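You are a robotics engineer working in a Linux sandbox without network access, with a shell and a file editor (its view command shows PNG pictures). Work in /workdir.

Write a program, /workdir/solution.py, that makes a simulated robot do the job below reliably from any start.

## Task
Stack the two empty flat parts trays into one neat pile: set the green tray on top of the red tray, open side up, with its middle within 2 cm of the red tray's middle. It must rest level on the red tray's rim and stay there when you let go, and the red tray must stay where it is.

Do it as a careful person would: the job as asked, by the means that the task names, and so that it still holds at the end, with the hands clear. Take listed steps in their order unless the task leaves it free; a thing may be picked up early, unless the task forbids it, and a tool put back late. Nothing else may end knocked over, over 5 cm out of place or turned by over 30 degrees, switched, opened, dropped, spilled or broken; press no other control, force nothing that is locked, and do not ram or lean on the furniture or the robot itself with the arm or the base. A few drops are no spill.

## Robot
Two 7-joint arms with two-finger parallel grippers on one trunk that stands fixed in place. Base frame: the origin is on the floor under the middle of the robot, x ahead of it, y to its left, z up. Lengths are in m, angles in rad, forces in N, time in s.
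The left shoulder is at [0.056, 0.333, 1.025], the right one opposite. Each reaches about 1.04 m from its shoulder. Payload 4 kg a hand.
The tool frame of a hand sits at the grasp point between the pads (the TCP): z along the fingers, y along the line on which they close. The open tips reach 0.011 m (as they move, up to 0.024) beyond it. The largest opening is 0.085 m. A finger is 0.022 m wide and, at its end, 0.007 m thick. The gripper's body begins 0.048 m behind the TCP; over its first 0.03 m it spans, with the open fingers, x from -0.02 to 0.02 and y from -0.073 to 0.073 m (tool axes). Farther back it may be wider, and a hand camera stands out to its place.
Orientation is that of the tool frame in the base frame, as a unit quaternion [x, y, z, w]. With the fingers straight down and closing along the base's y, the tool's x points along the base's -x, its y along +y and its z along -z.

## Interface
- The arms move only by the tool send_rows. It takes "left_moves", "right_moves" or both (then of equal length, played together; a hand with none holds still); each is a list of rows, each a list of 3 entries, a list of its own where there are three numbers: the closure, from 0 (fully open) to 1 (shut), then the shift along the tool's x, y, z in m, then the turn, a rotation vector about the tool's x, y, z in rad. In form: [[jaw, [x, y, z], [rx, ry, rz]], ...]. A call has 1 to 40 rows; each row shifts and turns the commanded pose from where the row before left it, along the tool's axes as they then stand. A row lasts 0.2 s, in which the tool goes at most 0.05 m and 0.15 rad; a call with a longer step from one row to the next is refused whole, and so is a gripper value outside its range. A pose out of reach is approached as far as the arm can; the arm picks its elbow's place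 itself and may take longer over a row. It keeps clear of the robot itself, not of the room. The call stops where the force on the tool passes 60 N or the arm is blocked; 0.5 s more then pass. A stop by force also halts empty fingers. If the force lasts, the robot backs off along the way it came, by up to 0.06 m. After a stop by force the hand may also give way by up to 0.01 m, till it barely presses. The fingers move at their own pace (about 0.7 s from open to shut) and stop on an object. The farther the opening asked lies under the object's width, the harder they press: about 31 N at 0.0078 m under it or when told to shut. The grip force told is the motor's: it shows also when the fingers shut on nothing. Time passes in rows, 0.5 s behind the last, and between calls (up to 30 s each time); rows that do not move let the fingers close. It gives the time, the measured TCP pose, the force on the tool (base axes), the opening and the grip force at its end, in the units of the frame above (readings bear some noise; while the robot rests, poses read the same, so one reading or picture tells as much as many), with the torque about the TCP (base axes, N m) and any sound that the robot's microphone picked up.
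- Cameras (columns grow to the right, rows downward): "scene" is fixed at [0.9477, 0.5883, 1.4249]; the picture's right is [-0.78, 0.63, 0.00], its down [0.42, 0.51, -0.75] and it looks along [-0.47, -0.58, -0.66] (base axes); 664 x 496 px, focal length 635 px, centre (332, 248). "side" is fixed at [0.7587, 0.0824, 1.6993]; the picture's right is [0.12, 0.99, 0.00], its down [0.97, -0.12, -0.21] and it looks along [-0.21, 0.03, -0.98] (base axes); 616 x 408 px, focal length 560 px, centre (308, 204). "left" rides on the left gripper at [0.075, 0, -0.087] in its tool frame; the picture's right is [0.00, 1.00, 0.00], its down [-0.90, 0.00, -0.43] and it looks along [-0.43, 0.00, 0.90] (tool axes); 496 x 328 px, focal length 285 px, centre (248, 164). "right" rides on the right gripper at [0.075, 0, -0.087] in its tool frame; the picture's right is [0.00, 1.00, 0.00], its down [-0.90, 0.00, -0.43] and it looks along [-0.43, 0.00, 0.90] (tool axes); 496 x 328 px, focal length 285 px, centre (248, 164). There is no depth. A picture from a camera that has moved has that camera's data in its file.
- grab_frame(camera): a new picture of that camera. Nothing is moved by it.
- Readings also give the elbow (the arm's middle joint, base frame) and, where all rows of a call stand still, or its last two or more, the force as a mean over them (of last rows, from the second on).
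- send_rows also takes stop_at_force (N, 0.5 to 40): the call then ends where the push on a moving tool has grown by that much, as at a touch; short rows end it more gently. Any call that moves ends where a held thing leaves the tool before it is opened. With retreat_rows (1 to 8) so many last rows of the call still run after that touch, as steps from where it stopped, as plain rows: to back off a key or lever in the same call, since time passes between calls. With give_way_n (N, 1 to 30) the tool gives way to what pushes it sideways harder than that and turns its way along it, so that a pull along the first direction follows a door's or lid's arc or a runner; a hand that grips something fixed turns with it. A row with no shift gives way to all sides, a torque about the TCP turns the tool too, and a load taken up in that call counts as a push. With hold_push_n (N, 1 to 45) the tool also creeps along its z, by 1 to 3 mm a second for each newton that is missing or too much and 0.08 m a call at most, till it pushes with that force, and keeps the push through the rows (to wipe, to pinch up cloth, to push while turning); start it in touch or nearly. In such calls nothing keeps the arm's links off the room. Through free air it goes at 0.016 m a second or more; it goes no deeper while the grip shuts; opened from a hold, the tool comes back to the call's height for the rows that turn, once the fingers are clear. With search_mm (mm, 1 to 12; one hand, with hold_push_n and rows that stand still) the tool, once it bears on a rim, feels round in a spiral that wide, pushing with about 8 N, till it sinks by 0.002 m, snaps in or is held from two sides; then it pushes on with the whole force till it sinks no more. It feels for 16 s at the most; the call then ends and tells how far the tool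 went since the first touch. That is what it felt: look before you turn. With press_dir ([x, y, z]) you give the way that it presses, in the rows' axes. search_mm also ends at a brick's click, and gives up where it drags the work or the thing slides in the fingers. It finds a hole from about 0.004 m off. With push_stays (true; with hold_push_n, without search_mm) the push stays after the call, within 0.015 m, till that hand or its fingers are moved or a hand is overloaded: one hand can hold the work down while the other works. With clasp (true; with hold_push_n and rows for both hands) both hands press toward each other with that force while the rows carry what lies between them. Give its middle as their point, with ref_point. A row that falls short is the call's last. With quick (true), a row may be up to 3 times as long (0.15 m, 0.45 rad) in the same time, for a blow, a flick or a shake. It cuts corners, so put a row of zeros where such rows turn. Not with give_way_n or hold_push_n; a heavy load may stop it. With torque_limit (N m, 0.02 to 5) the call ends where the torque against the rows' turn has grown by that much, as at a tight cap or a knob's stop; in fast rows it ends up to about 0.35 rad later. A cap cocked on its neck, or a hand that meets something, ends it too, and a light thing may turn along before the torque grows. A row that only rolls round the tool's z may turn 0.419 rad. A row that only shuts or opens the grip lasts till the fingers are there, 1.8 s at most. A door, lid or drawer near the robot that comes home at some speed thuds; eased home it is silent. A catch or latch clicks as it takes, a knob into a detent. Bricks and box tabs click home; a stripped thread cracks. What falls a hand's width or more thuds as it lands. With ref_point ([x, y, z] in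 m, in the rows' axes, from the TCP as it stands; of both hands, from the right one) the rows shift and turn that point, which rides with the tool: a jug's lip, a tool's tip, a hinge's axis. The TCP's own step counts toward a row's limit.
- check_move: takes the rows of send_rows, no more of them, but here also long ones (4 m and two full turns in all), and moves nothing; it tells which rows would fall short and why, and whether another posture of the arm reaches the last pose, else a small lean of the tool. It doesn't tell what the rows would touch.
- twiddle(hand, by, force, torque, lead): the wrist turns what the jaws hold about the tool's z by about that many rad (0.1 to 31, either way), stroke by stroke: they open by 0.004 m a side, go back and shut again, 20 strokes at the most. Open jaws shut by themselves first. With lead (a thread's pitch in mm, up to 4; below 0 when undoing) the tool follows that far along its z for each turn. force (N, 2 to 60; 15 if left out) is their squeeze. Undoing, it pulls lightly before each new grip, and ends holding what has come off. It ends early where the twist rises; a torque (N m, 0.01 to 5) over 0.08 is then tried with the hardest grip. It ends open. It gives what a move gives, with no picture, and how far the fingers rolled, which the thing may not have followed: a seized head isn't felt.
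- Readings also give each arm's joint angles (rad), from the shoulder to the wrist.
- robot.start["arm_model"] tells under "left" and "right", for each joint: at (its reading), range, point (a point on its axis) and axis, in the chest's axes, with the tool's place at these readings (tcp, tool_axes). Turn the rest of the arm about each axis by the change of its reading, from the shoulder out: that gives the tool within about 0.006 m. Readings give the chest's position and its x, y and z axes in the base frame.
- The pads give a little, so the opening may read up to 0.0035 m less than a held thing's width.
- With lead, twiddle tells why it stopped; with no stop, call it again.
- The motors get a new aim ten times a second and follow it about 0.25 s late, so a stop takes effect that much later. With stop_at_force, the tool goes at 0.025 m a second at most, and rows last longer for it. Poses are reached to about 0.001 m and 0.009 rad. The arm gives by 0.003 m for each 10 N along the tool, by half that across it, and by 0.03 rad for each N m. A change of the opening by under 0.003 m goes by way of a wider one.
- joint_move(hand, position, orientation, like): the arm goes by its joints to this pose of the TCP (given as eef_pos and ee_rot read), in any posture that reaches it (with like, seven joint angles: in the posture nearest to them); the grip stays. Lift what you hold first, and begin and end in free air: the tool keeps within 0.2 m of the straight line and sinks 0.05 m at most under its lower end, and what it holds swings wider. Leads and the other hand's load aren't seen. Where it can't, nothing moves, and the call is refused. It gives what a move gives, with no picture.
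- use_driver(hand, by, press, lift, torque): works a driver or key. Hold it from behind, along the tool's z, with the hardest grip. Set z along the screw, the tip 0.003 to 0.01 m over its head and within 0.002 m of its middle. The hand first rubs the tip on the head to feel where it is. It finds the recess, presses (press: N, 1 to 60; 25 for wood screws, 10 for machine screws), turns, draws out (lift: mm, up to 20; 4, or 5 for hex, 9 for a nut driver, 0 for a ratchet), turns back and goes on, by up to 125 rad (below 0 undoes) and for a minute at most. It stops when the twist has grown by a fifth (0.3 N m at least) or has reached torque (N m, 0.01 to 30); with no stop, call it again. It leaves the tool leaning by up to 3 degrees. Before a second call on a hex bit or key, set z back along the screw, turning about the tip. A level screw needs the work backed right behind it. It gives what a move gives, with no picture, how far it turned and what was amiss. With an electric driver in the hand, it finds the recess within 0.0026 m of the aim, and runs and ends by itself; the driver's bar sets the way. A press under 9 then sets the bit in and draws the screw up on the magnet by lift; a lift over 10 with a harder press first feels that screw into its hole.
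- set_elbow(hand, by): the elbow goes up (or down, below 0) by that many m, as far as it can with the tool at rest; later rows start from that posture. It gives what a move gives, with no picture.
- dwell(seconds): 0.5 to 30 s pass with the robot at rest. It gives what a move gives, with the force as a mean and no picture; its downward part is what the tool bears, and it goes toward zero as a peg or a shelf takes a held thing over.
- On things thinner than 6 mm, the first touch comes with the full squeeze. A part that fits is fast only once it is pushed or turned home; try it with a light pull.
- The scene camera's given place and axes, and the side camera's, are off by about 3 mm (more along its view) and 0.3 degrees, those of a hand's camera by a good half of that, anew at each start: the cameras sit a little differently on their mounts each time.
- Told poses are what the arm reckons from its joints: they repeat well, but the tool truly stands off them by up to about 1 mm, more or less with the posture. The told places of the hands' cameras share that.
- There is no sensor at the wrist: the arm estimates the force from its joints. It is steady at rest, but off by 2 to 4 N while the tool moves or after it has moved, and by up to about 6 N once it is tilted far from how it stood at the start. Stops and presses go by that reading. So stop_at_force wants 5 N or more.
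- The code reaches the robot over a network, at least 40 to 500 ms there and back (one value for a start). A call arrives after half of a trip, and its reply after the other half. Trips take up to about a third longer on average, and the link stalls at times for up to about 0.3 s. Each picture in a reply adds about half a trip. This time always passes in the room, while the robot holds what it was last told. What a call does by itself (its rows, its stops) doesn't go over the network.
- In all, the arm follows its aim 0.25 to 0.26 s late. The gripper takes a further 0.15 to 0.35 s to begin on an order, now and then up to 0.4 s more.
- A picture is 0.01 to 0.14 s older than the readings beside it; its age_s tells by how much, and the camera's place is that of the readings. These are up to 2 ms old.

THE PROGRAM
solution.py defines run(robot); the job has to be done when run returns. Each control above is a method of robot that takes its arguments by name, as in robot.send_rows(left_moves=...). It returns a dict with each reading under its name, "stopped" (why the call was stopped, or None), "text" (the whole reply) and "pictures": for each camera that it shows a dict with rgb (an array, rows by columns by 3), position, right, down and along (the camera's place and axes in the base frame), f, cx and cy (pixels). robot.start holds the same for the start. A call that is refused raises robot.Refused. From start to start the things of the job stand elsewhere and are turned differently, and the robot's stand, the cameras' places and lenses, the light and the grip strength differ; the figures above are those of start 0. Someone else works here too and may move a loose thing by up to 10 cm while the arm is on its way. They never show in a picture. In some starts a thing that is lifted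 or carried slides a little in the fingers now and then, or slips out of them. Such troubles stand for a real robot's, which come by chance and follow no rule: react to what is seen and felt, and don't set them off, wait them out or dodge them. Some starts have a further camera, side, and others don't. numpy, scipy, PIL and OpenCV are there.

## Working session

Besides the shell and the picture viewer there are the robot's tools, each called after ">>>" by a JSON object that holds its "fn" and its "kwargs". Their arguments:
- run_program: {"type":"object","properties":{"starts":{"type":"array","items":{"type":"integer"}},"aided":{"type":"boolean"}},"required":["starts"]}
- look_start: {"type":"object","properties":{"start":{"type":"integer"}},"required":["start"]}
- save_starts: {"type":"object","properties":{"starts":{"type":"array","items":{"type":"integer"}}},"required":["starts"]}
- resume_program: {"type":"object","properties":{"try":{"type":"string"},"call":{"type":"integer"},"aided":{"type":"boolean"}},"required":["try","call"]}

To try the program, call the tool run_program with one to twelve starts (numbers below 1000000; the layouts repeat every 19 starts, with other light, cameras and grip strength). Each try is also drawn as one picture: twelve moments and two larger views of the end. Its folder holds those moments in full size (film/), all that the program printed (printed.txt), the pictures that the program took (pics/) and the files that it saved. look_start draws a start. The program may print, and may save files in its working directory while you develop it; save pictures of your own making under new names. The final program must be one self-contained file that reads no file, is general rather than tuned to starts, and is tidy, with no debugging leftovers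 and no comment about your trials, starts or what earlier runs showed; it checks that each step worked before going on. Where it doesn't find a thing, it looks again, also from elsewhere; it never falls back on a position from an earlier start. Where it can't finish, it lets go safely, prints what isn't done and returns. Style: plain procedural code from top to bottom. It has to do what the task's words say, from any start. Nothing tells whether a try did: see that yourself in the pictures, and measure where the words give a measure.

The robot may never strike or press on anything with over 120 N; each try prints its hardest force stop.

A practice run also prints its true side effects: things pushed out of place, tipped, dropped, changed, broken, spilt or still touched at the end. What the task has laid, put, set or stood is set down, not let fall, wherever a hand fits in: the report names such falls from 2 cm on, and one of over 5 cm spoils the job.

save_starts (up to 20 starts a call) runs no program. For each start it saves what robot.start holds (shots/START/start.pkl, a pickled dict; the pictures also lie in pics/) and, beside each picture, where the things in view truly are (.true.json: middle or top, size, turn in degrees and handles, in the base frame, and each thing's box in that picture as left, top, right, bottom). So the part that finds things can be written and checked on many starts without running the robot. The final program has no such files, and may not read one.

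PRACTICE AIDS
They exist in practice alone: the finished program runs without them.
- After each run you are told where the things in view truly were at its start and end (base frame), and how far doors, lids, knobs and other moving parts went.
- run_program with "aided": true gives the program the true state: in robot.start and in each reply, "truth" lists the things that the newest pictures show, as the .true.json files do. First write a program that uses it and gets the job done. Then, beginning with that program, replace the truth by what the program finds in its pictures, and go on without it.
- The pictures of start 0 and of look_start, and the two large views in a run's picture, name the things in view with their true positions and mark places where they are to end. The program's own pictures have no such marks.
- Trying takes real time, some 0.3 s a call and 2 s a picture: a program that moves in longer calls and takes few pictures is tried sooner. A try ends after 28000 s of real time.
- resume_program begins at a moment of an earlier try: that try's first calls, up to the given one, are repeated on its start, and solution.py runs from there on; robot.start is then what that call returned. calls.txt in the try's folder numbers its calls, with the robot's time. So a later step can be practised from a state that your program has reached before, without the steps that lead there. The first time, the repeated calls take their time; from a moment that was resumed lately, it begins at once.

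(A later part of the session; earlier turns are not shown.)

View /workdir/pics/m.png

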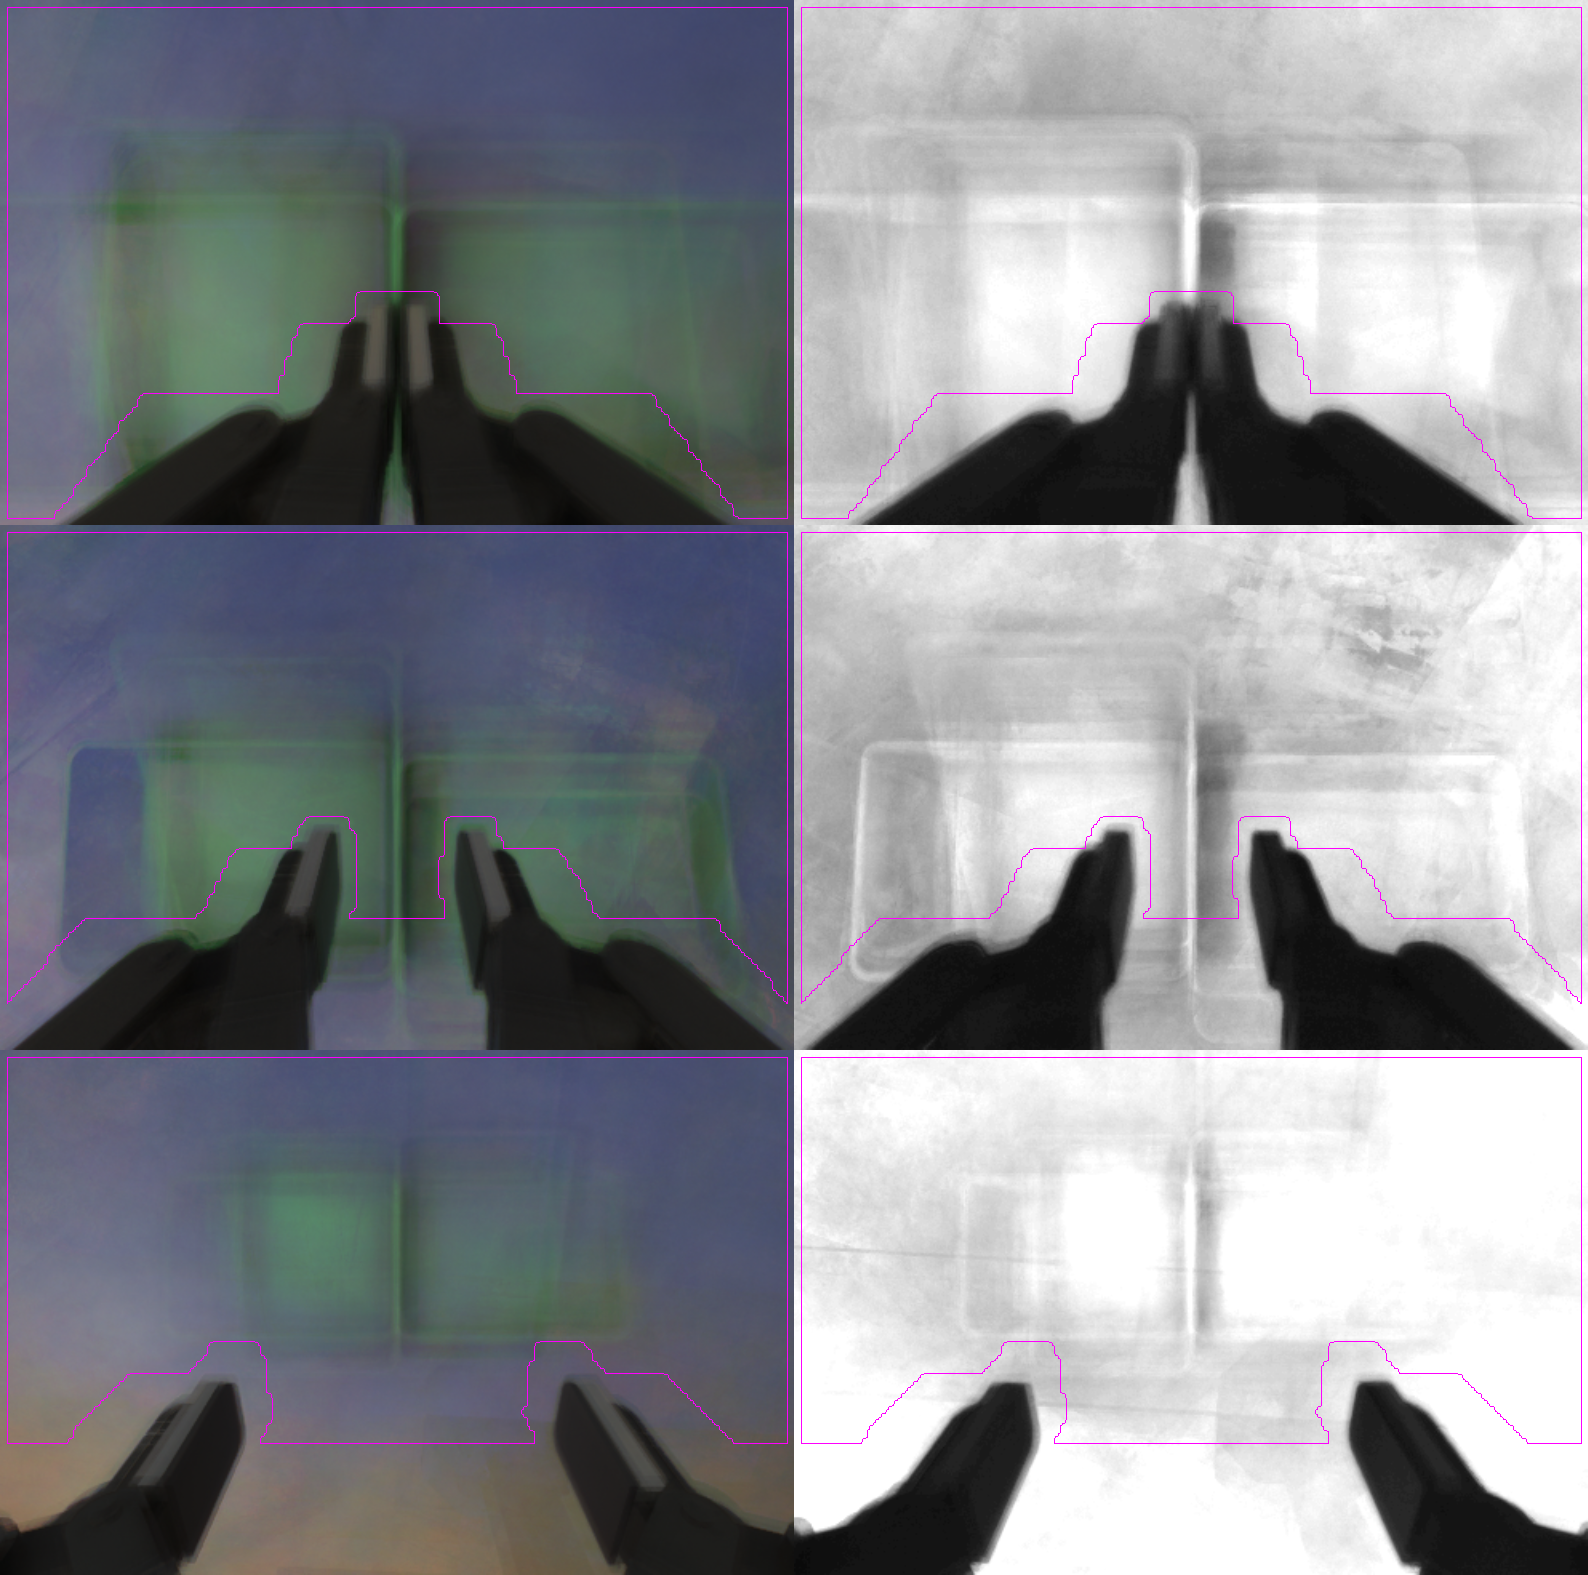

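>>> {"fn": "run_program", "kwargs": {"starts": [219,220,221,222,223,224,225,226,227,231]}}

```text
start 219: the program ran to its end; ended at 49 s after 48 calls; force stops 0; side effects: none; picture: runs/013_start219/film.png
truly, at the start (base frame, m): pass tray middle [0.811, -0.216, 0.811], turned -65.0 degrees; reject tray middle [0.648, -0.064, 0.811], turned -109.0 degrees; duster middle [0.72, -0.539, 0.804], its own corners [[0.626, -0.464, 0.801], [0.636, -0.634, 0.801], [0.816, -0.62, 0.801], [0.803, -0.457, 0.801]], 95% lying open; flight cell middle [0.91, -0.352, 0.804], turned 6.0 degrees; flight cell middle [0.918, -0.296, 0.804], turned -7.0 degrees; flight cell middle [0.918, -0.408, 0.804], turned 19.0 degrees
truly, at the end (base frame, m): pass tray middle [0.648, -0.065, 0.833], turned -109.0 degrees; reject tray middle [0.648, -0.064, 0.811], turned -109.0 degrees; arm card middle [0.932, 0.025, 0.801], turned -88.0 degrees; flight cell middle [0.918, -0.296, 0.804], turned -7.0 degrees
truly, parts that move: charger mode slider slides from 0 (shut) to 32 (open) mm: 0 at the start, 0 to 0 on the way, 0 at the end; throttle dial turns from 0 (shut) to 120 (open) degrees: 0 at the start, 0 to 0 on the way, 0 at the end; charger start key slides from 0 (shut) to 2 (open) mm: -0 at the start, -0 to -0 on the way, -0 at the end; thrust stand switch turns from 0 (shut) to 24 (open) degrees: 0 at the start, 0 to 0 on the way, 0 at the end; top drawer unit drawer slides from 0 (shut) to 355 (open) mm: 0 at the start, 0 to 0 on the way, 0 at the end
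Done: the green tray rests level on the red tray's rim.

start 220: the program ran to its end; ended at 58 s after 48 calls; force stops 0; side effects: none; picture: runs/013_start220/film.png
truly, at the start (base frame, m): pass tray middle [0.756, -0.26, 0.811], turned -65.0 degrees; reject tray middle [0.783, 0.022, 0.811], turned 141.0 degrees
truly, at the end (base frame, m): pass tray middle [0.784, 0.022, 0.833], turned -39.0 degrees; reject tray middle [0.783, 0.022, 0.811], turned 141.0 degrees; micro plug middle [0.878, 0.156, 0.802], turned -93.0 degrees; arm card middle [0.932, 0.025, 0.801], turned -88.0 degrees; zip bag middle [0.908, 0.168, 0.803], its own corners [[0.862, 0.2, 0.804], [0.858, 0.142, 0.805], [0.952, 0.136, 0.802], [0.956, 0.194, 0.805]], 100% lying open; charging lead middle [0.907, 0.17, 0.801]; USB plug middle [0.918, 0.174, 0.803], turned -124.0 degrees
truly, parts that move: throttle dial turns from 0 (shut) to 120 (open) degrees: 0 at the start, 0 to 0 on the way, 0 at the end; top drawer unit drawer slides from 0 (shut) to 355 (open) mm: 0 at the start, 0 to 0 on the way, 0 at the end; guide cover turns from 0 (shut) to 178 (open) degrees: -0 at the start, -0 to -0 on the way, -0 at the end
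Done: the green tray rests level on the red tray's rim.

start 221: the program ran to its end; ended at 56 s after 48 calls; force stops 0; side effects: none; picture: runs/013_start221/film.png
truly, at the start (base frame, m): pass tray middle [0.861, -0.29, 0.811], turned -65.0 degrees; reject tray middle [0.773, 0.196, 0.811], turned -170.0 degrees
truly, at the end (base frame, m): pass tray middle [0.772, 0.196, 0.833], turned 9.0 degrees; reject tray middle [0.773, 0.196, 0.811], turned -170.0 degrees; arm card middle [0.982, 0.075, 0.801], turned -88.0 degrees; zip bag middle [0.958, 0.218, 0.803], its own corners [[0.912, 0.25, 0.804], [0.908, 0.192, 0.805], [1.002, 0.186, 0.802], [1.006, 0.244, 0.805]], 100% lying open; charging lead middle [0.957, 0.22, 0.801]; USB plug middle [0.968, 0.224, 0.803], turned -124.0 degrees
truly, parts that move: charger start key slides from 0 (shut) to 2 (open) mm: -0 at the start, -0 to -0 on the way, -0 at the end; charger mode slider slides from 0 (shut) to 32 (open) mm: 0 at the start, 0 to 0 on the way, 0 at the end; throttle dial turns from 0 (shut) to 120 (open) degrees: 0 at the start, 0 to 0 on the way, 0 at the end; top drawer unit drawer slides from 0 (shut) to 355 (open) mm: 0 at the start, 0 to 0 on the way, 0 at the end; guide cover turns from 0 (shut) to 178 (open) degrees: -0 at the start, -0 to -0 on the way, -0 at the end
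Done: the green tray rests level on the red tray's rim.

start 222: the program ran to its end; ended at 60 s after 48 calls; force stops 0; side effects: none; picture: runs/013_start222/film.png
truly, at the start (base frame, m): pass tray middle [0.828, -0.29, 0.811], turned -65.0 degrees; reject tray middle [0.863, -0.049, 0.811], turned -94.0 degrees
truly, at the end (base frame, m): pass tray middle [0.862, -0.048, 0.833], turned -94.0 degrees; reject tray middle [0.863, -0.049, 0.811], turned -94.0 degrees; flight cell middle [0.968, -0.246, 0.804], turned -7.0 degrees; flight cell middle [0.96, -0.302, 0.804], turned 6.0 degrees; throttle dial middle [1.05, -0.12, 0.852], turned to 0.0 degrees (shut 0.0, open 120.0); flight cell middle [0.968, -0.358, 0.804], turned 19.0 degrees; charger mode slider middle [1.052, -0.266, 0.838], slid to 0.0 (shut 0.0, open 0.032); arm card middle [0.982, 0.075, 0.801], turned -88.0 degrees; duster middle [0.77, -0.489, 0.804], its own corners [[0.676, -0.414, 0.801], [0.686, -0.584, 0.801], [0.866, -0.57, 0.801], [0.853, -0.407, 0.801]], 95% lying open; thrust stand middle [1.08, -0.08, 0.846], turned -90.0 degrees; flight cell middle [0.96, -0.414, 0.804], turned 32.0 degrees; charger start key middle [1.053, -0.336, 0.833], slid to -0.0 (shut 0.0, open 0.002)
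truly, parts that move: charger start key slides from 0 (shut) to 2 (open) mm: -0 at the start, -0 to -0 on the way, -0 at the end; charger mode slider slides from 0 (shut) to 32 (open) mm: 0 at the start, 0 to 0 on the way, 0 at the end; throttle dial turns from 0 (shut) to 120 (open) degrees: 0 at the start, 0 to 0 on the way, 0 at the end; thrust stand switch turns from 0 (shut) to 24 (open) degrees: 0 at the start, 0 to 0 on the way, 0 at the end
Done: the green tray rests level on the red tray's rim.

start 223: the program ran to its end; ended at 125 s after 87 calls; force stops 0; side effects: none; picture: runs/013_start223/film.png
truly, at the start (base frame, m): pass tray middle [0.824, -0.171, 0.811], turned -65.0 degrees; reject tray middle [0.83, 0.082, 0.811], turned -114.0 degrees
truly, at the end (base frame, m): pass tray middle [0.83, 0.081, 0.833], turned -114.0 degrees; reject tray middle [0.83, 0.082, 0.811], turned -114.0 degrees; micro plug middle [0.928, 0.206, 0.802], turned -93.0 degrees; duster middle [0.77, -0.489, 0.804], its own corners [[0.676, -0.414, 0.801], [0.686, -0.584, 0.801], [0.866, -0.57, 0.801], [0.853, -0.407, 0.801]], 95% lying open; zip bag middle [0.958, 0.218, 0.803], its own corners [[0.912, 0.25, 0.804], [0.908, 0.192, 0.805], [1.002, 0.186, 0.802], [1.006, 0.244, 0.805]], 100% lying open; charging lead middle [0.957, 0.22, 0.801]; USB plug middle [0.968, 0.224, 0.803], turned -124.0 degrees; arm card middle [0.947, 0.334, 0.804], turned 177.0 degrees; arm card middle [0.982, 0.075, 0.801], turned -88.0 degrees; white clockwise motor pod middle [1.028, 0.202, 0.816], turned -63.0 degrees; black anticlockwise motor pod middle [1.039, 0.266, 0.821], turned 87.0 degrees; guide cover middle [1.01, 0.34, 0.803], turned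 to -0.0 degrees (shut 0.0, open 178.0); build guide middle [1.01, 0.34, 0.802], turned -86.0 degrees; parts list middle [1.015, 0.339, 0.8], its own corners [[0.937, 0.387, 0.8], [0.944, 0.28, 0.8], [1.094, 0.29, 0.8], [1.086, 0.398, 0.8]], 100% lying open; drone canopy middle [1.068, 0.161, 0.809], turned -90.0 degrees; propeller middle [1.051, 0.284, 0.806], turned to 1.3 degrees (shut 0.0, open 360.0)
truly, parts that move: throttle dial turns from 0 (shut) to 120 (open) degrees: 0 at the start, 0 to 0 on the way, 0 at the end; charger mode slider slides from 0 (shut) to 32 (open) mm: 0 at the start, 0 to 0 on the way, 0 at the end; thrust stand switch turns from 0 (shut) to 24 (open) degrees: 0 at the start, 0 to 0 on the way, 0 at the end; top drawer unit drawer slides from 0 (shut) to 355 (open) mm: 0 at the start, 0 to 0 on the way, 0 at the end; propeller turns from 0 (shut) to 360 (open) degrees: 0 at the start, 0 to 1.3 on the way, 1.3 at the end; guide cover turns from 0 (shut) to 178 (open) degrees: -0 at the start, -0 to -0 on the way, -0 at the end
Done: the green tray rests level on the red tray's rim.

start 224: the program ran to its end; ended at 70 s after 48 calls; force stops 0; side effects: none; picture: runs/013_start224/film.png
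truly, at the start (base frame, m): pass tray middle [0.93, 0.054, 0.811], turned -65.0 degrees; reject tray middle [0.762, 0.173, 0.811], turned -37.0 degrees
truly, at the end (base frame, m): pass tray middle [0.763, 0.173, 0.833], turned -37.0 degrees; reject tray middle [0.762, 0.173, 0.811], turned -37.0 degrees; micro plug middle [0.978, 0.206, 0.802], turned -93.0 degrees
truly, parts that move: guide cover turns from 0 (shut) to 178 (open) degrees: -0 at the start, -0 to -0 on the way, -0 at the end; throttle dial turns from 0 (shut) to 120 (open) degrees: 0 at the start, 0 to 0 on the way, 0 at the end; charger mode slider slides from 0 (shut) to 32 (open) mm: 0 at the start, 0 to 0 on the way, 0 at the end; propeller turns from 0 (shut) to 360 (open) degrees: 0 at the start, 0 to 0 on the way, 0 at the end
Done: the green tray rests level on the red tray's rim.

start 225: the program ran to its end; ended at 68 s after 48 calls; force stops 0; side effects: none; picture: runs/013_start225/film.png
truly, at the start (base frame, m): pass tray middle [0.752, -0.125, 0.811], turned -65.0 degrees; reject tray middle [0.795, 0.097, 0.811], turned 143.0 degrees
truly, at the end (base frame, m): pass tray middle [0.794, 0.096, 0.833], turned -37.0 degrees; reject tray middle [0.795, 0.097, 0.811], turned 143.0 degrees; micro plug middle [0.928, 0.206, 0.802], turned -93.0 degrees; zip bag middle [0.958, 0.218, 0.803], its own corners [[0.912, 0.25, 0.804], [0.908, 0.192, 0.805], [1.002, 0.186, 0.802], [1.006, 0.244, 0.805]], 100% lying open; charging lead middle [0.957, 0.22, 0.801]; arm card middle [0.982, 0.076, 0.801], turned -88.0 degrees; USB plug middle [0.968, 0.224, 0.803], turned -124.0 degrees; arm card middle [0.947, 0.334, 0.804], turned 177.0 degrees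; white clockwise motor pod middle [1.028, 0.202, 0.816], turned -63.0 degrees; propeller middle [1.036, 0.223, 0.821], turned to 0.0 degrees (shut 0.0, open 360.0); drone canopy middle [1.068, 0.161, 0.809], turned -90.0 degrees
truly, parts that move: throttle dial turns from 0 (shut) to 120 (open) degrees: 0 at the start, 0 to 0 on the way, 0 at the end; charger mode slider slides from 0 (shut) to 32 (open) mm: 0 at the start, 0 to 0 on the way, 0 at the end; thrust stand switch turns from 0 (shut) to 24 (open) degrees: 0 at the start, 0 to 0 on the way, 0 at the end; top drawer unit drawer slides from 0 (shut) to 355 (open) mm: 0 at the start, 0 to 0 on the way, 0 at the end; charger start key slides from 0 (shut) to 2 (open) mm: -0 at the start, -0 to -0 on the way, -0 at the end; propeller turns from 0 (shut) to 360 (open) degrees: 0 at the start, 0 to 0 on the way, 0 at the end; propeller turns from 0 (shut) to 360 (open) degrees: 1.3 at the start, 1.3 to 1.3 on the way, 1.3 at the end; guide cover turns from 0 (shut) to 178 (open) degrees: -0 at the start, -0 to -0 on the way, -0 at the end
Done: the green tray rests level on the red tray's rim.

start 226: the program ran to its end; ended at 66 s after 58 calls; force stops 0; side effects: none; picture: runs/013_start226/film.png
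truly, at the start (base frame, m): pass tray middle [0.743, -0.241, 0.811], turned -65.0 degrees; reject tray middle [0.726, 0.308, 0.811], turned 3.0 degrees
truly, at the end (base frame, m): pass tray middle [0.726, 0.308, 0.833], turned 3.0 degrees; reject tray middle [0.726, 0.308, 0.811], turned 3.0 degrees; micro plug middle [0.878, 0.206, 0.802], turned -93.0 degrees; arm card middle [0.897, 0.334, 0.804], turned 177.0 degrees; zip bag middle [0.908, 0.218, 0.803], its own corners [[0.862, 0.25, 0.804], [0.858, 0.192, 0.805], [0.952, 0.186, 0.802], [0.956, 0.244, 0.805]], 100% lying open; charging lead middle [0.907, 0.22, 0.801]; USB plug middle [0.918, 0.224, 0.803], turned -124.0 degrees; guide cover middle [0.96, 0.34, 0.803], turned to -0.0 degrees (shut 0.0, open 178.0); build guide middle [0.96, 0.34, 0.802], turned -86.0 degrees; white clockwise motor pod middle [0.978, 0.202, 0.816], turned -63.0 degrees; black anticlockwise motor pod middle [0.989, 0.266, 0.821], turned 87.0 degrees; arm card middle [0.932, 0.075, 0.801], turned -88.0 degrees; arm card middle [0.991, 0.331, 0.806], turned 180.0 degrees; arm card middle [0.997, 0.341, 0.804], turned -180.0 degrees; drone canopy middle [1.018, 0.161, 0.809], turned -90.0 degrees
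truly, parts that move: throttle dial turns from 0 (shut) to 120 (open) degrees: 0 at the start, 0 to 0 on the way, 0 at the end; charger mode slider slides from 0 (shut) to 32 (open) mm: 0 at the start, 0 to 0 on the way, 0 at the end; charger start key slides from 0 (shut) to 2 (open) mm: -0 at the start, -0 to -0 on the way, -0 at the end; top drawer unit drawer slides from 0 (shut) to 355 (open) mm: 0 at the start, 0 to 0 on the way, 0 at the end; thrust stand switch turns from 0 (shut) to 24 (open) degrees: 0 at the start, 0 to 0 on the way, 0 at the end; guide cover turns from 0 (shut) to 178 (open) degrees: -0 at the start, -0 to -0 on the way, -0 at the end
Done: the green tray rests level on the red tray's rim.

start 227: the program ran to its end; ended at 50 s after 48 calls; force stops 0; side effects: none; picture: runs/013_start227/film.png
truly, at the start (base frame, m): pass tray middle [0.887, 0.01, 0.811], turned -65.0 degrees; reject tray middle [0.751, -0.055, 0.811], turned 101.0 degrees
truly, at the end (base frame, m): pass tray middle [0.751, -0.055, 0.833], turned -78.0 degrees; reject tray middle [0.751, -0.055, 0.811], turned 101.0 degrees; micro plug middle [0.928, 0.156, 0.802], turned -93.0 degrees; arm card middle [0.982, 0.025, 0.801], turned -88.0 degrees; zip bag middle [0.958, 0.168, 0.803], its own corners [[0.912, 0.2, 0.804], [0.908, 0.142, 0.805], [1.002, 0.136, 0.802], [1.006, 0.194, 0.805]], 100% lying open; charging lead middle [0.957, 0.17, 0.801]; USB plug middle [0.968, 0.174, 0.803], turned -124.0 degrees
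truly, parts that move: throttle dial turns from 0 (shut) to 120 (open) degrees: 0 at the start, 0 to 0 on the way, 0 at the end; propeller turns from 0 (shut) to 360 (open) degrees: 0 at the start, 0 to 0 on the way, 0 at the end; propeller turns from 0 (shut) to 360 (open) degrees: 0 at the start, 0 to 0 on the way, 0 at the end; propeller turns from 0 (shut) to 360 (open) degrees: 1.3 at the start, 1.3 to 1.3 on the way, 1.3 at the end; thrust stand switch turns from 0 (shut) to 24 (open) degrees: 0 at the start, 0 to 0 on the way, 0 at the end; propeller turns from 0 (shut) to 360 (open) degrees: 0 at the start, 0 to 0 on the way, 0 at the end; guide cover turns from 0 (shut) to 178 (open) degrees: -0 at the start, -0 to -0 on the way, -0 at the end
Done: the green tray rests level on the red tray's rim.

start 231: the program ran to its end; ended at 53 s after 48 calls; force stops 0; side effects: none; picture: runs/013_start231/film.png
truly, at the start (base frame, m): pass tray middle [0.66, -0.033, 0.811], turned -65.0 degrees; reject tray middle [0.771, 0.267, 0.811], turned 97.0 degrees
truly, at the end (base frame, m): pass tray middle [0.771, 0.267, 0.833], turned -83.0 degrees; reject tray middle [0.771, 0.267, 0.811], turned 97.0 degrees; micro plug middle [0.878, 0.256, 0.802], turned -93.0 degrees; arm card middle [0.897, 0.384, 0.804], turned 177.0 degrees; zip bag middle [0.908, 0.268, 0.803], its own corners [[0.862, 0.3, 0.804], [0.858, 0.242, 0.805], [0.952, 0.236, 0.802], [0.956, 0.294, 0.805]], 100% lying open; charging lead middle [0.907, 0.27, 0.801]; USB plug middle [0.918, 0.274, 0.803], turned -124.0 degrees; guide cover middle [0.96, 0.39, 0.803], turned to -0.0 degrees (shut 0.0, open 178.0); build guide middle [0.96, 0.39, 0.802],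 turned -86.0 degrees; duster middle [0.72, -0.439, 0.804], its own corners [[0.626, -0.364, 0.801], [0.636, -0.534, 0.801], [0.816, -0.52, 0.801], [0.803, -0.357, 0.801]], 95% lying open; arm card middle [0.991, 0.381, 0.806], turned 180.0 degrees; arm card middle [0.932, 0.125, 0.801], turned -88.0 degrees; arm card middle [0.997, 0.391, 0.804], turned -180.0 degrees
truly, parts that move: top drawer unit drawer slides from 0 (shut) to 355 (open) mm: 0 at the start, 0 to 0 on the way, 0 at the end; guide cover turns from 0 (shut) to 178 (open) degrees: -0 at the start, -0 to -0 on the way, -0 at the end
Done: the green tray rests level on the red tray's rim.
```

View /workdir/runs/013_start223/film.png

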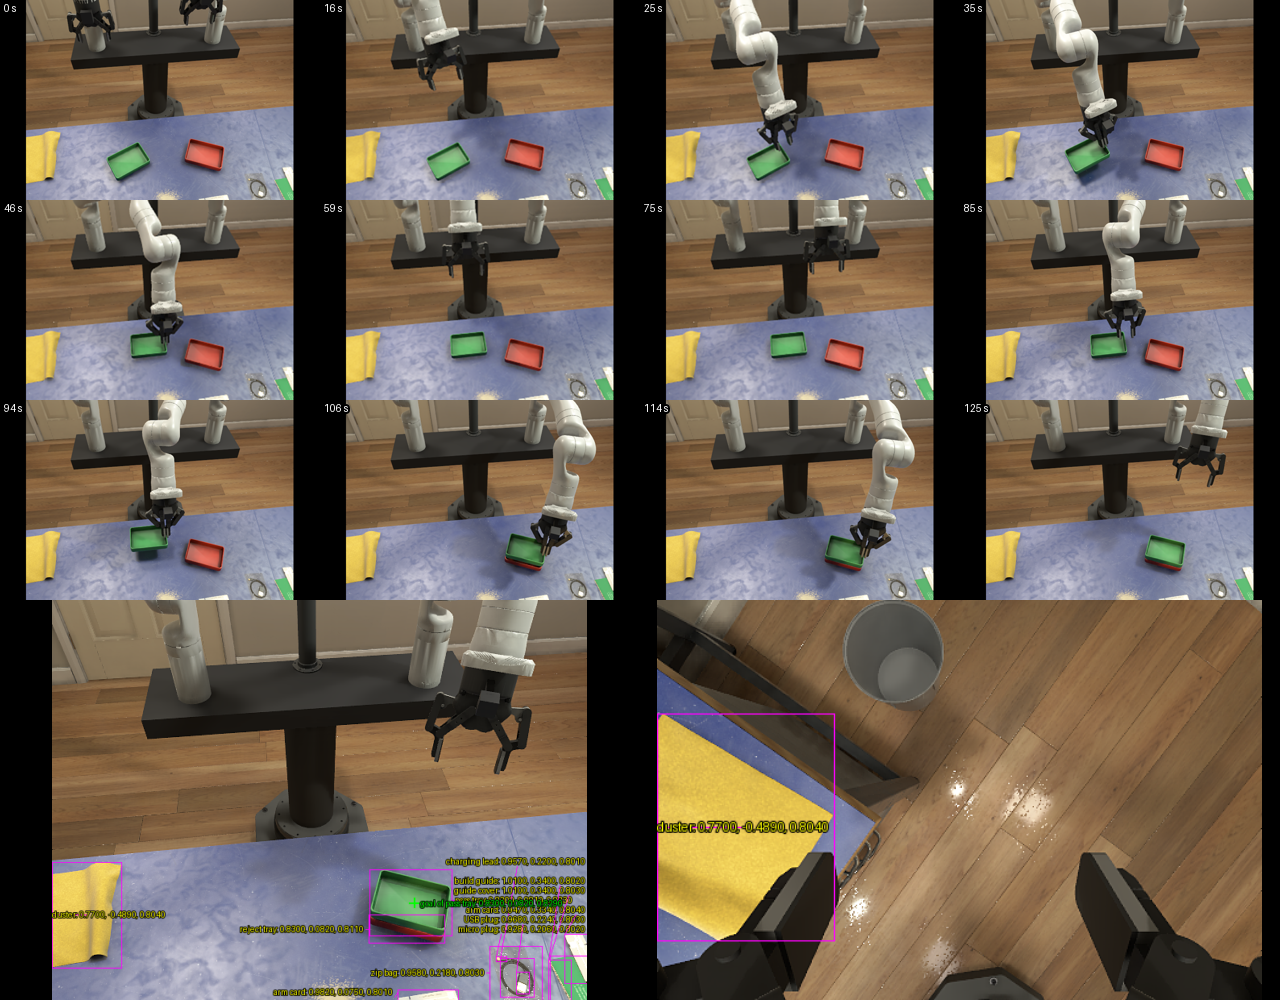

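>>> {"fn": "run_program", "kwargs": {"starts": [228,229,230,232,233,234,235,236,237]}}

```text
start 228: the program ran to its end; ended at 48 s after 48 calls; force stops 0; side effects: none; picture: runs/014_start228/film.png
truly, at the start (base frame, m): pass tray middle [0.731, -0.015, 0.811], turned -65.0 degrees; reject tray middle [0.722, 0.297, 0.811], turned 4.0 degrees
truly, at the end (base frame, m): pass tray middle [0.723, 0.297, 0.833], turned 4.0 degrees; reject tray middle [0.722, 0.297, 0.811], turned 4.0 degrees; micro plug middle [0.878, 0.256, 0.802], turned -93.0 degrees; zip bag middle [0.908, 0.268, 0.803], its own corners [[0.862, 0.3, 0.804], [0.858, 0.242, 0.805], [0.952, 0.236, 0.802], [0.956, 0.294, 0.805]], 100% lying open; charging lead middle [0.907, 0.27, 0.801]; USB plug middle [0.918, 0.274, 0.803], turned -124.0 degrees; arm card middle [0.897, 0.384, 0.804], turned 177.0 degrees; arm card middle [0.932, 0.126, 0.801], turned -88.0 degrees; white clockwise motor pod middle [0.978, 0.252, 0.816], turned -63.0 degrees; propeller middle [0.986, 0.273, 0.821], turned to 0.0 degrees (shut 0.0, open 360.0); guide cover middle [0.96, 0.391, 0.803], turned to -0.0 degrees (shut 0.0, open 178.0); build guide middle [0.96, 0.391, 0.802], turned -86.0 degrees; black anticlockwise motor pod middle [0.989, 0.316, 0.821], turned 87.0 degrees; duster middle [0.72, -0.439, 0.804], its own corners [[0.626, -0.364, 0.801], [0.637, -0.533, 0.801], [0.816, -0.52, 0.801], [0.803, -0.357, 0.801]], 95% lying open; propeller middle [1.001, 0.334, 0.806], turned to 1.3 degrees (shut 0.0, open 360.0); arm card middle [0.991, 0.381, 0.806], turned 180.0 degrees
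truly, parts that move: throttle dial turns from 0 (shut) to 120 (open) degrees: 0 at the start, 0 to 0 on the way, 0 at the end; thrust stand switch turns from 0 (shut) to 24 (open) degrees: 0 at the start, 0 to 0 on the way, 0 at the end; propeller turns from 0 (shut) to 360 (open) degrees: 0 at the start, 0 to 0 on the way, 0 at the end; top drawer unit drawer slides from 0 (shut) to 355 (open) mm: 0 at the start, 0 to 0 on the way, 0 at the end; guide cover turns from 0 (shut) to 178 (open) degrees: -0 at the start, -0 to -0 on the way, -0 at the end; propeller turns from 0 (shut) to 360 (open) degrees: 0 at the start, 0 to 0 on the way, 0 at the end; propeller turns from 0 (shut) to 360 (open) degrees: 1.3 at the start, 1.3 to 1.3 on the way, 1.3 at the end
Done: the green tray rests level on the red tray's rim.

start 229: the program ran to its end; ended at 111 s after 98 calls; force stops 0; side effects: none; picture: runs/014_start229/film.png
truly, at the start (base frame, m): pass tray middle [0.915, -0.094, 0.811], turned -65.0 degrees; reject tray middle [0.809, 0.157, 0.811], turned -158.0 degrees
truly, at the end (base frame, m): pass tray middle [0.809, 0.156, 0.833], turned 22.0 degrees; reject tray middle [0.809, 0.157, 0.811], turned -158.0 degrees; duster middle [0.82, -0.489, 0.804], its own corners [[0.726, -0.414, 0.801], [0.736, -0.584, 0.801], [0.916, -0.57, 0.801], [0.903, -0.407, 0.801]], 95% lying open; zip bag middle [1.008, 0.218, 0.803], its own corners [[0.962, 0.25, 0.804], [0.958, 0.192, 0.805], [1.052, 0.186, 0.802], [1.056, 0.244, 0.805]], 100% lying open; charging lead middle [1.007, 0.22, 0.801]; USB plug middle [1.018, 0.224, 0.803], turned -124.0 degrees; arm card middle [1.032, 0.075, 0.801], turned -88.0 degrees; arm card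 middle [0.997, 0.334, 0.804], turned 177.0 degrees
truly, parts that move: throttle dial turns from 0 (shut) to 120 (open) degrees: 0 at the start, 0 to 0 on the way, 0 at the end; thrust stand switch turns from 0 (shut) to 24 (open) degrees: 0 at the start, 0 to 0 on the way, 0 at the end; propeller turns from 0 (shut) to 360 (open) degrees: 0 at the start, 0 to 0 on the way, 0 at the end; propeller turns from 0 (shut) to 360 (open) degrees: 0 at the start, 0 to 0 on the way, 0 at the end; propeller turns from 0 (shut) to 360 (open) degrees: 0 at the start, 0 to 0 on the way, 0 at the end; top drawer unit drawer slides from 0 (shut) to 355 (open) mm: 0 at the start, 0 to 0 on the way, 0 at the end; guide cover turns from 0 (shut) to 178 (open) degrees: -0 at the start, -0 to -0 on the way, -0 at the end; propeller turns from 0 (shut) to 360 (open) degrees: 1.3 at the start, 1.3 to 1.3 on the way, 1.3 at the end
Done: the green tray rests level on the red tray's rim.

start 230: the program ran to its end; ended at 103 s after 86 calls; force stops 0; side effects: none; picture: runs/014_start230/film.png
truly, at the start (base frame, m): pass tray middle [0.87, -0.212, 0.811], turned -65.0 degrees; reject tray middle [0.838, -0.002, 0.811], turned -124.0 degrees; duster middle [0.77, -0.539, 0.804], its own corners [[0.676, -0.464, 0.801], [0.687, -0.633, 0.801], [0.866, -0.62, 0.801], [0.853, -0.457, 0.801]], 95% lying open; micro plug middle [0.928, 0.156, 0.802], turned -93.0 degrees
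truly, at the end (base frame, m): pass tray middle [0.838, -0.001, 0.833], turned -124.0 degrees; reject tray middle [0.838, -0.002, 0.811], turned -124.0 degrees; arm card middle [0.982, 0.026, 0.801], turned -88.0 degrees; micro plug middle [0.928, 0.156, 0.802], turned -93.0 degrees; zip bag middle [0.958, 0.168, 0.803], its own corners [[0.912, 0.2, 0.804], [0.908, 0.142, 0.805], [1.002, 0.136, 0.802], [1.006, 0.194, 0.805]], 100% lying open; throttle dial middle [1.05, -0.17, 0.852], turned to 0.0 degrees (shut 0.0, open 120.0); charging lead middle [0.957, 0.17, 0.801]; flight cell middle [0.968, -0.296, 0.804], turned -7.0 degrees; USB plug middle [0.968, 0.174, 0.803], turned -124.0 degrees
truly, parts that move: throttle dial turns from 0 (shut) to 120 (open) degrees: 0 at the start, 0 to 0 on the way, 0 at the end; charger mode slider slides from 0 (shut) to 32 (open) mm: 0 at the start, 0 to 0 on the way, 0 at the end; charger start key slides from 0 (shut) to 2 (open) mm: -0 at the start, -0 to -0 on the way, -0 at the end; thrust stand switch turns from 0 (shut) to 24 (open) degrees: 0 at the start, 0 to 0 on the way, 0 at the end; top drawer unit drawer slides from 0 (shut) to 355 (open) mm: 0 at the start, 0 to 0 on the way, 0 at the end; guide cover turns from 0 (shut) to 178 (open) degrees: -0 at the start, -0 to -0 on the way, -0 at the end
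Done: the green tray rests level on the red tray's rim.

start 232: the program ran to its end; ended at 74 s after 70 calls; force stops 0; side effects: none; picture: runs/014_start232/film.png
truly, at the start (base frame, m): pass tray middle [0.742, -0.099, 0.811], turned -65.0 degrees; reject tray middle [0.9, 0.097, 0.811], turned -74.0 degrees
truly, at the end (base frame, m): pass tray middle [0.901, 0.096, 0.833], turned -75.0 degrees; reject tray middle [0.9, 0.097, 0.811], turned -74.0 degrees; micro plug middle [0.928, 0.206, 0.802], turned -93.0 degrees; zip bag middle [0.958, 0.218, 0.803], its own corners [[0.912, 0.25, 0.804], [0.908, 0.192, 0.805], [1.002, 0.186, 0.802], [1.006, 0.244, 0.805]], 100% lying open; charging lead middle [0.957, 0.22, 0.801]; USB plug middle [0.968, 0.224, 0.803], turned -124.0 degrees; arm card middle [0.947, 0.334, 0.804], turned 177.0 degrees; arm card middle [0.982, 0.075, 0.801], turned -88.0 degrees; white clockwise motor pod middle [1.028, 0.202, 0.816], turned -63.0 degrees; propeller middle [1.036, 0.223, 0.821], turned to 0.0 degrees (shut 0.0, open 360.0); black anticlockwise motor pod middle [1.039, 0.266, 0.821], turned 87.0 degrees; guide cover middle [1.01, 0.34, 0.803], turned to -0.0 degrees (shut 0.0, open 178.0); build guide middle [1.01, 0.34, 0.802], turned -86.0 degrees; parts list middle [1.015, 0.339, 0.8], its own corners [[0.937, 0.387, 0.8], [0.944, 0.28, 0.8], [1.094, 0.29, 0.8], [1.086, 0.398, 0.8]], 100% lying open; drone canopy middle [1.068, 0.161, 0.809], turned -90.0 degrees; propeller middle [1.051, 0.284, 0.806], turned to 1.3 degrees (shut 0.0, open 360.0)
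truly, parts that move: throttle dial turns from 0 (shut) to 120 (open) degrees: 0 at the start, 0 to 0 on the way, 0 at the end; charger mode slider slides from 0 (shut) to 32 (open) mm: 0 at the start, 0 to 0 on the way, 0 at the end; propeller turns from 0 (shut) to 360 (open) degrees: 0 at the start, 0 to 0 on the way, 0 at the end; top drawer unit drawer slides from 0 (shut) to 355 (open) mm: 0 at the start, 0 to 0 on the way, 0 at the end; propeller turns from 0 (shut) to 360 (open) degrees: 0 at the start, 0 to 0 on the way, 0 at the end; propeller turns from 0 (shut) to 360 (open) degrees: 1.3 at the start, 1.3 to 1.3 on the way, 1.3 at the end; guide cover turns from 0 (shut) to 178 (open) degrees: -0 at the start, -0 to -0 on the way, -0 at the end
Done: the green tray rests level on the red tray's rim.

start 233: the program ran to its end; ended at 144 s after 109 calls; force stops 0; side effects: none; picture: runs/014_start233/film.png
truly, at the start (base frame, m): pass tray middle [0.872, -0.108, 0.811], turned -65.0 degrees; reject tray middle [0.739, 0.284, 0.811], turned -101.0 degrees
truly, at the end (base frame, m): pass tray middle [0.741, 0.284, 0.833], turned 79.0 degrees; reject tray middle [0.739, 0.284, 0.811], turned -101.0 degrees; duster middle [0.82, -0.439, 0.804], its own corners [[0.726, -0.364, 0.801], [0.736, -0.534, 0.801], [0.916, -0.52, 0.801], [0.903, -0.357, 0.801]], 95% lying open
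truly, parts that move: throttle dial turns from 0 (shut) to 120 (open) degrees: 0 at the start, 0 to 0 on the way, 0 at the end; top drawer unit drawer slides from 0 (shut) to 355 (open) mm: 0 at the start, 0 to 0 on the way, 0 at the end; guide cover turns from 0 (shut) to 178 (open) degrees: -0 at the start, -0 to -0 on the way, -0 at the end; propeller turns from 0 (shut) to 360 (open) degrees: 1.3 at the start, 1.3 to 1.3 on the way, 1.3 at the end
Starting over: the red tray is not where it was
Done: the green tray rests level on the red tray's rim.

start 234: the program ran to its end; ended at 68 s after 48 calls; force stops 0; side effects: none; picture: runs/014_start234/film.png
truly, at the start (base frame, m): pass tray middle [0.87, 0.002, 0.811], turned -65.0 degrees; reject tray middle [0.732, -0.022, 0.811], turned -1.0 degrees
truly, at the end (base frame, m): pass tray middle [0.732, -0.022, 0.833], turned -1.0 degrees; reject tray middle [0.732, -0.022, 0.811], turned -1.0 degrees; duster middle [0.77, -0.439, 0.804], its own corners [[0.676, -0.364, 0.801], [0.686, -0.534, 0.801], [0.866, -0.52, 0.801], [0.853, -0.357, 0.801]], 95% lying open; flight cell middle [0.968, -0.196, 0.804], turned -7.0 degrees
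truly, parts that move: throttle dial turns from 0 (shut) to 120 (open) degrees: 0 at the start, 0 to 0 on the way, 0 at the end; propeller turns from 0 (shut) to 360 (open) degrees: 1.3 at the start, 1.3 to 1.3 on the way, 1.3 at the end; guide cover turns from 0 (shut) to 178 (open) degrees: -0 at the start, -0 to -0 on the way, -0 at the end; top drawer unit drawer slides from 0 (shut) to 355 (open) mm: 0 at the start, 0 to 0 on the way, 0 at the end
Done: the green tray rests level on the red tray's rim.

start 235: the program ran to its end; ended at 62 s after 47 calls; force stops 0; side effects: none; picture: runs/014_start235/film.png
truly, at the start (base frame, m): pass tray middle [0.768, -0.126, 0.811], turned -65.0 degrees; reject tray middle [0.717, 0.252, 0.811], turned 138.0 degrees; duster middle [0.72, -0.439, 0.804], its own corners [[0.626, -0.364, 0.801], [0.636, -0.534, 0.801], [0.816, -0.52, 0.801], [0.803, -0.357, 0.801]], 95% lying open
truly, at the end (base frame, m): pass tray middle [0.718, 0.251, 0.833], turned -42.0 degrees; reject tray middle [0.717, 0.252, 0.811], turned 139.0 degrees; micro plug middle [0.878, 0.256, 0.802], turned -93.0 degrees; zip bag middle [0.908, 0.268, 0.803], its own corners [[0.862, 0.3, 0.804], [0.858, 0.242, 0.805], [0.952, 0.236, 0.802], [0.956, 0.294, 0.805]], 100% lying open; charging lead middle [0.907, 0.27, 0.801]; USB plug middle [0.918, 0.274, 0.803], turned -124.0 degrees; arm card middle [0.897, 0.384, 0.804], turned 177.0 degrees; arm card middle [0.932, 0.125, 0.801], turned -88.0 degrees; white clockwise motor pod middle [0.978, 0.252, 0.816], turned -63.0 degrees; duster middle [0.72, -0.439, 0.804], its own corners [[0.626, -0.364, 0.801], [0.636, -0.534, 0.801], [0.816, -0.52, 0.801],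 [0.803, -0.357, 0.801]], 95% lying open; guide cover middle [0.96, 0.39, 0.803], turned to -0.0 degrees (shut 0.0, open 178.0); build guide middle [0.96, 0.39, 0.802], turned -86.0 degrees; black anticlockwise motor pod middle [0.989, 0.316, 0.821], turned 87.0 degrees; propeller middle [1.001, 0.334, 0.806], turned to 1.3 degrees (shut 0.0, open 360.0); arm card middle [0.991, 0.381, 0.806], turned 180.0 degrees; arm card middle [0.997, 0.391, 0.804], turned -180.0 degrees
truly, parts that move: throttle dial turns from 0 (shut) to 120 (open) degrees: 0 at the start, 0 to 0 on the way, 0 at the end; charger mode slider slides from 0 (shut) to 32 (open) mm: 0 at the start, 0 to 0 on the way, 0 at the end; charger start key slides from 0 (shut) to 2 (open) mm: -0 at the start, -0 to -0 on the way, -0 at the end; thrust stand switch turns from 0 (shut) to 24 (open) degrees: 0 at the start, 0 to 0 on the way, 0 at the end; top drawer unit drawer slides from 0 (shut) to 355 (open) mm: 0 at the start, 0 to 0 on the way, 0 at the end; guide cover turns from 0 (shut) to 178 (open) degrees: -0 at the start, -0 to -0 on the way, -0 at the end; propeller turns from 0 (shut) to 360 (open) degrees: 1.3 at the start, 1.3 to 1.3 on the way, 1.3 at the end
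Done: the green tray rests level on the red tray's rim.

start 236: the program ran to its end; ended at 65 s after 47 calls; force stops 0; side effects: none; picture: runs/014_start236/film.png
truly, at the start (base frame, m): pass tray middle [0.798, -0.156, 0.811], turned -65.0 degrees; reject tray middle [0.733, 0.264, 0.811], turned -41.0 degrees
truly, at the end (base frame, m): pass tray middle [0.734, 0.264, 0.833], turned -41.0 degrees; reject tray middle [0.733, 0.264, 0.811], turned -41.0 degrees; micro plug middle [0.928, 0.256, 0.802], turned -93.0 degrees; zip bag middle [0.958, 0.268, 0.803], its own corners [[0.912, 0.3, 0.804], [0.908, 0.242, 0.805], [1.002, 0.236, 0.802], [1.006, 0.294, 0.805]], 100% lying open; charging lead middle [0.957, 0.27, 0.801]; arm card middle [0.947, 0.384, 0.804], turned 177.0 degrees; USB plug middle [0.968, 0.274, 0.803], turned -124.0 degrees; white clockwise motor pod middle [1.028, 0.252, 0.816], turned -63.0 degrees; arm card middle [0.982, 0.126, 0.801], turned -88.0 degrees; guide cover middle [1.01, 0.391, 0.803], turned to -0.0 degrees (shut 0.0, open 178.0); build guide middle [1.01, 0.391, 0.802], turned -86.0 degrees; parts list middle [1.015, 0.389, 0.8], its own corners [[0.937, 0.438, 0.8], [0.944, 0.33, 0.8], [1.094, 0.341, 0.8], [1.086, 0.448, 0.8]], 100% lying open; black anticlockwise motor pod middle [1.039, 0.316, 0.821], turned 87.0 degrees
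truly, parts that move: throttle dial turns from 0 (shut) to 120 (open) degrees: 0 at the start, 0 to 0 on the way, 0 at the end; charger mode slider slides from 0 (shut) to 32 (open) mm: 0 at the start, 0 to 0 on the way, 0 at the end; charger start key slides from 0 (shut) to 2 (open) mm: -0 at the start, -0 to -0 on the way, -0 at the end; top drawer unit drawer slides from 0 (shut) to 355 (open) mm: 0 at the start, 0 to 0 on the way, 0 at the end; guide cover turns from 0 (shut) to 178 (open) degrees: -0 at the start, -0 to -0 on the way, -0 at the end; propeller turns from 0 (shut) to 360 (open) degrees: 1.3 at the start, 1.3 to 1.3 on the way, 1.3 at the end
Done: the green tray rests level on the red tray's rim.

start 237: the program ran to its end; ended at 50 s after 48 calls; force stops 0; side effects: none; picture: runs/014_start237/film.png
truly, at the start (base frame, m): pass tray middle [0.691, -0.325, 0.811], turned -65.0 degrees; reject tray middle [0.676, -0.127, 0.811], turned 152.0 degrees; duster middle [0.72, -0.539, 0.804], its own corners [[0.626, -0.464, 0.801], [0.637, -0.633, 0.801], [0.816, -0.62, 0.801], [0.803, -0.457, 0.801]], 95% lying open
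truly, at the end (base frame, m): pass tray middle [0.676, -0.127, 0.833], turned -28.0 degrees; reject tray middle [0.676, -0.127, 0.811], turned 152.0 degrees; duster middle [0.72, -0.539, 0.804], its own corners [[0.626, -0.464, 0.801], [0.637, -0.633, 0.801], [0.816, -0.62, 0.801], [0.803, -0.457, 0.801]], 95% lying open
truly, parts that move: charger mode slider slides from 0 (shut) to 32 (open) mm: 0 at the start, 0 to 0 on the way, 0 at the end; charger start key slides from 0 (shut) to 2 (open) mm: -0 at the start, -0 to -0 on the way, -0 at the end; throttle dial turns from 0 (shut) to 120 (open) degrees: 0 at the start, 0 to 0 on the way, 0 at the end; top drawer unit drawer slides from 0 (shut) to 355 (open) mm: 0 at the start, 0 to 0 on the way, 0 at the end; second drawer unit drawer slides from 0 (shut) to 355 (open) mm: 0 at the start, 0 to 0 on the way, 0 at the end; thrust stand switch turns from 0 (shut) to 24 (open) degrees: 0 at the start, 0 to 0 on the way, 0 at the end
Done: the green tray rests level on the red tray's rim.
```

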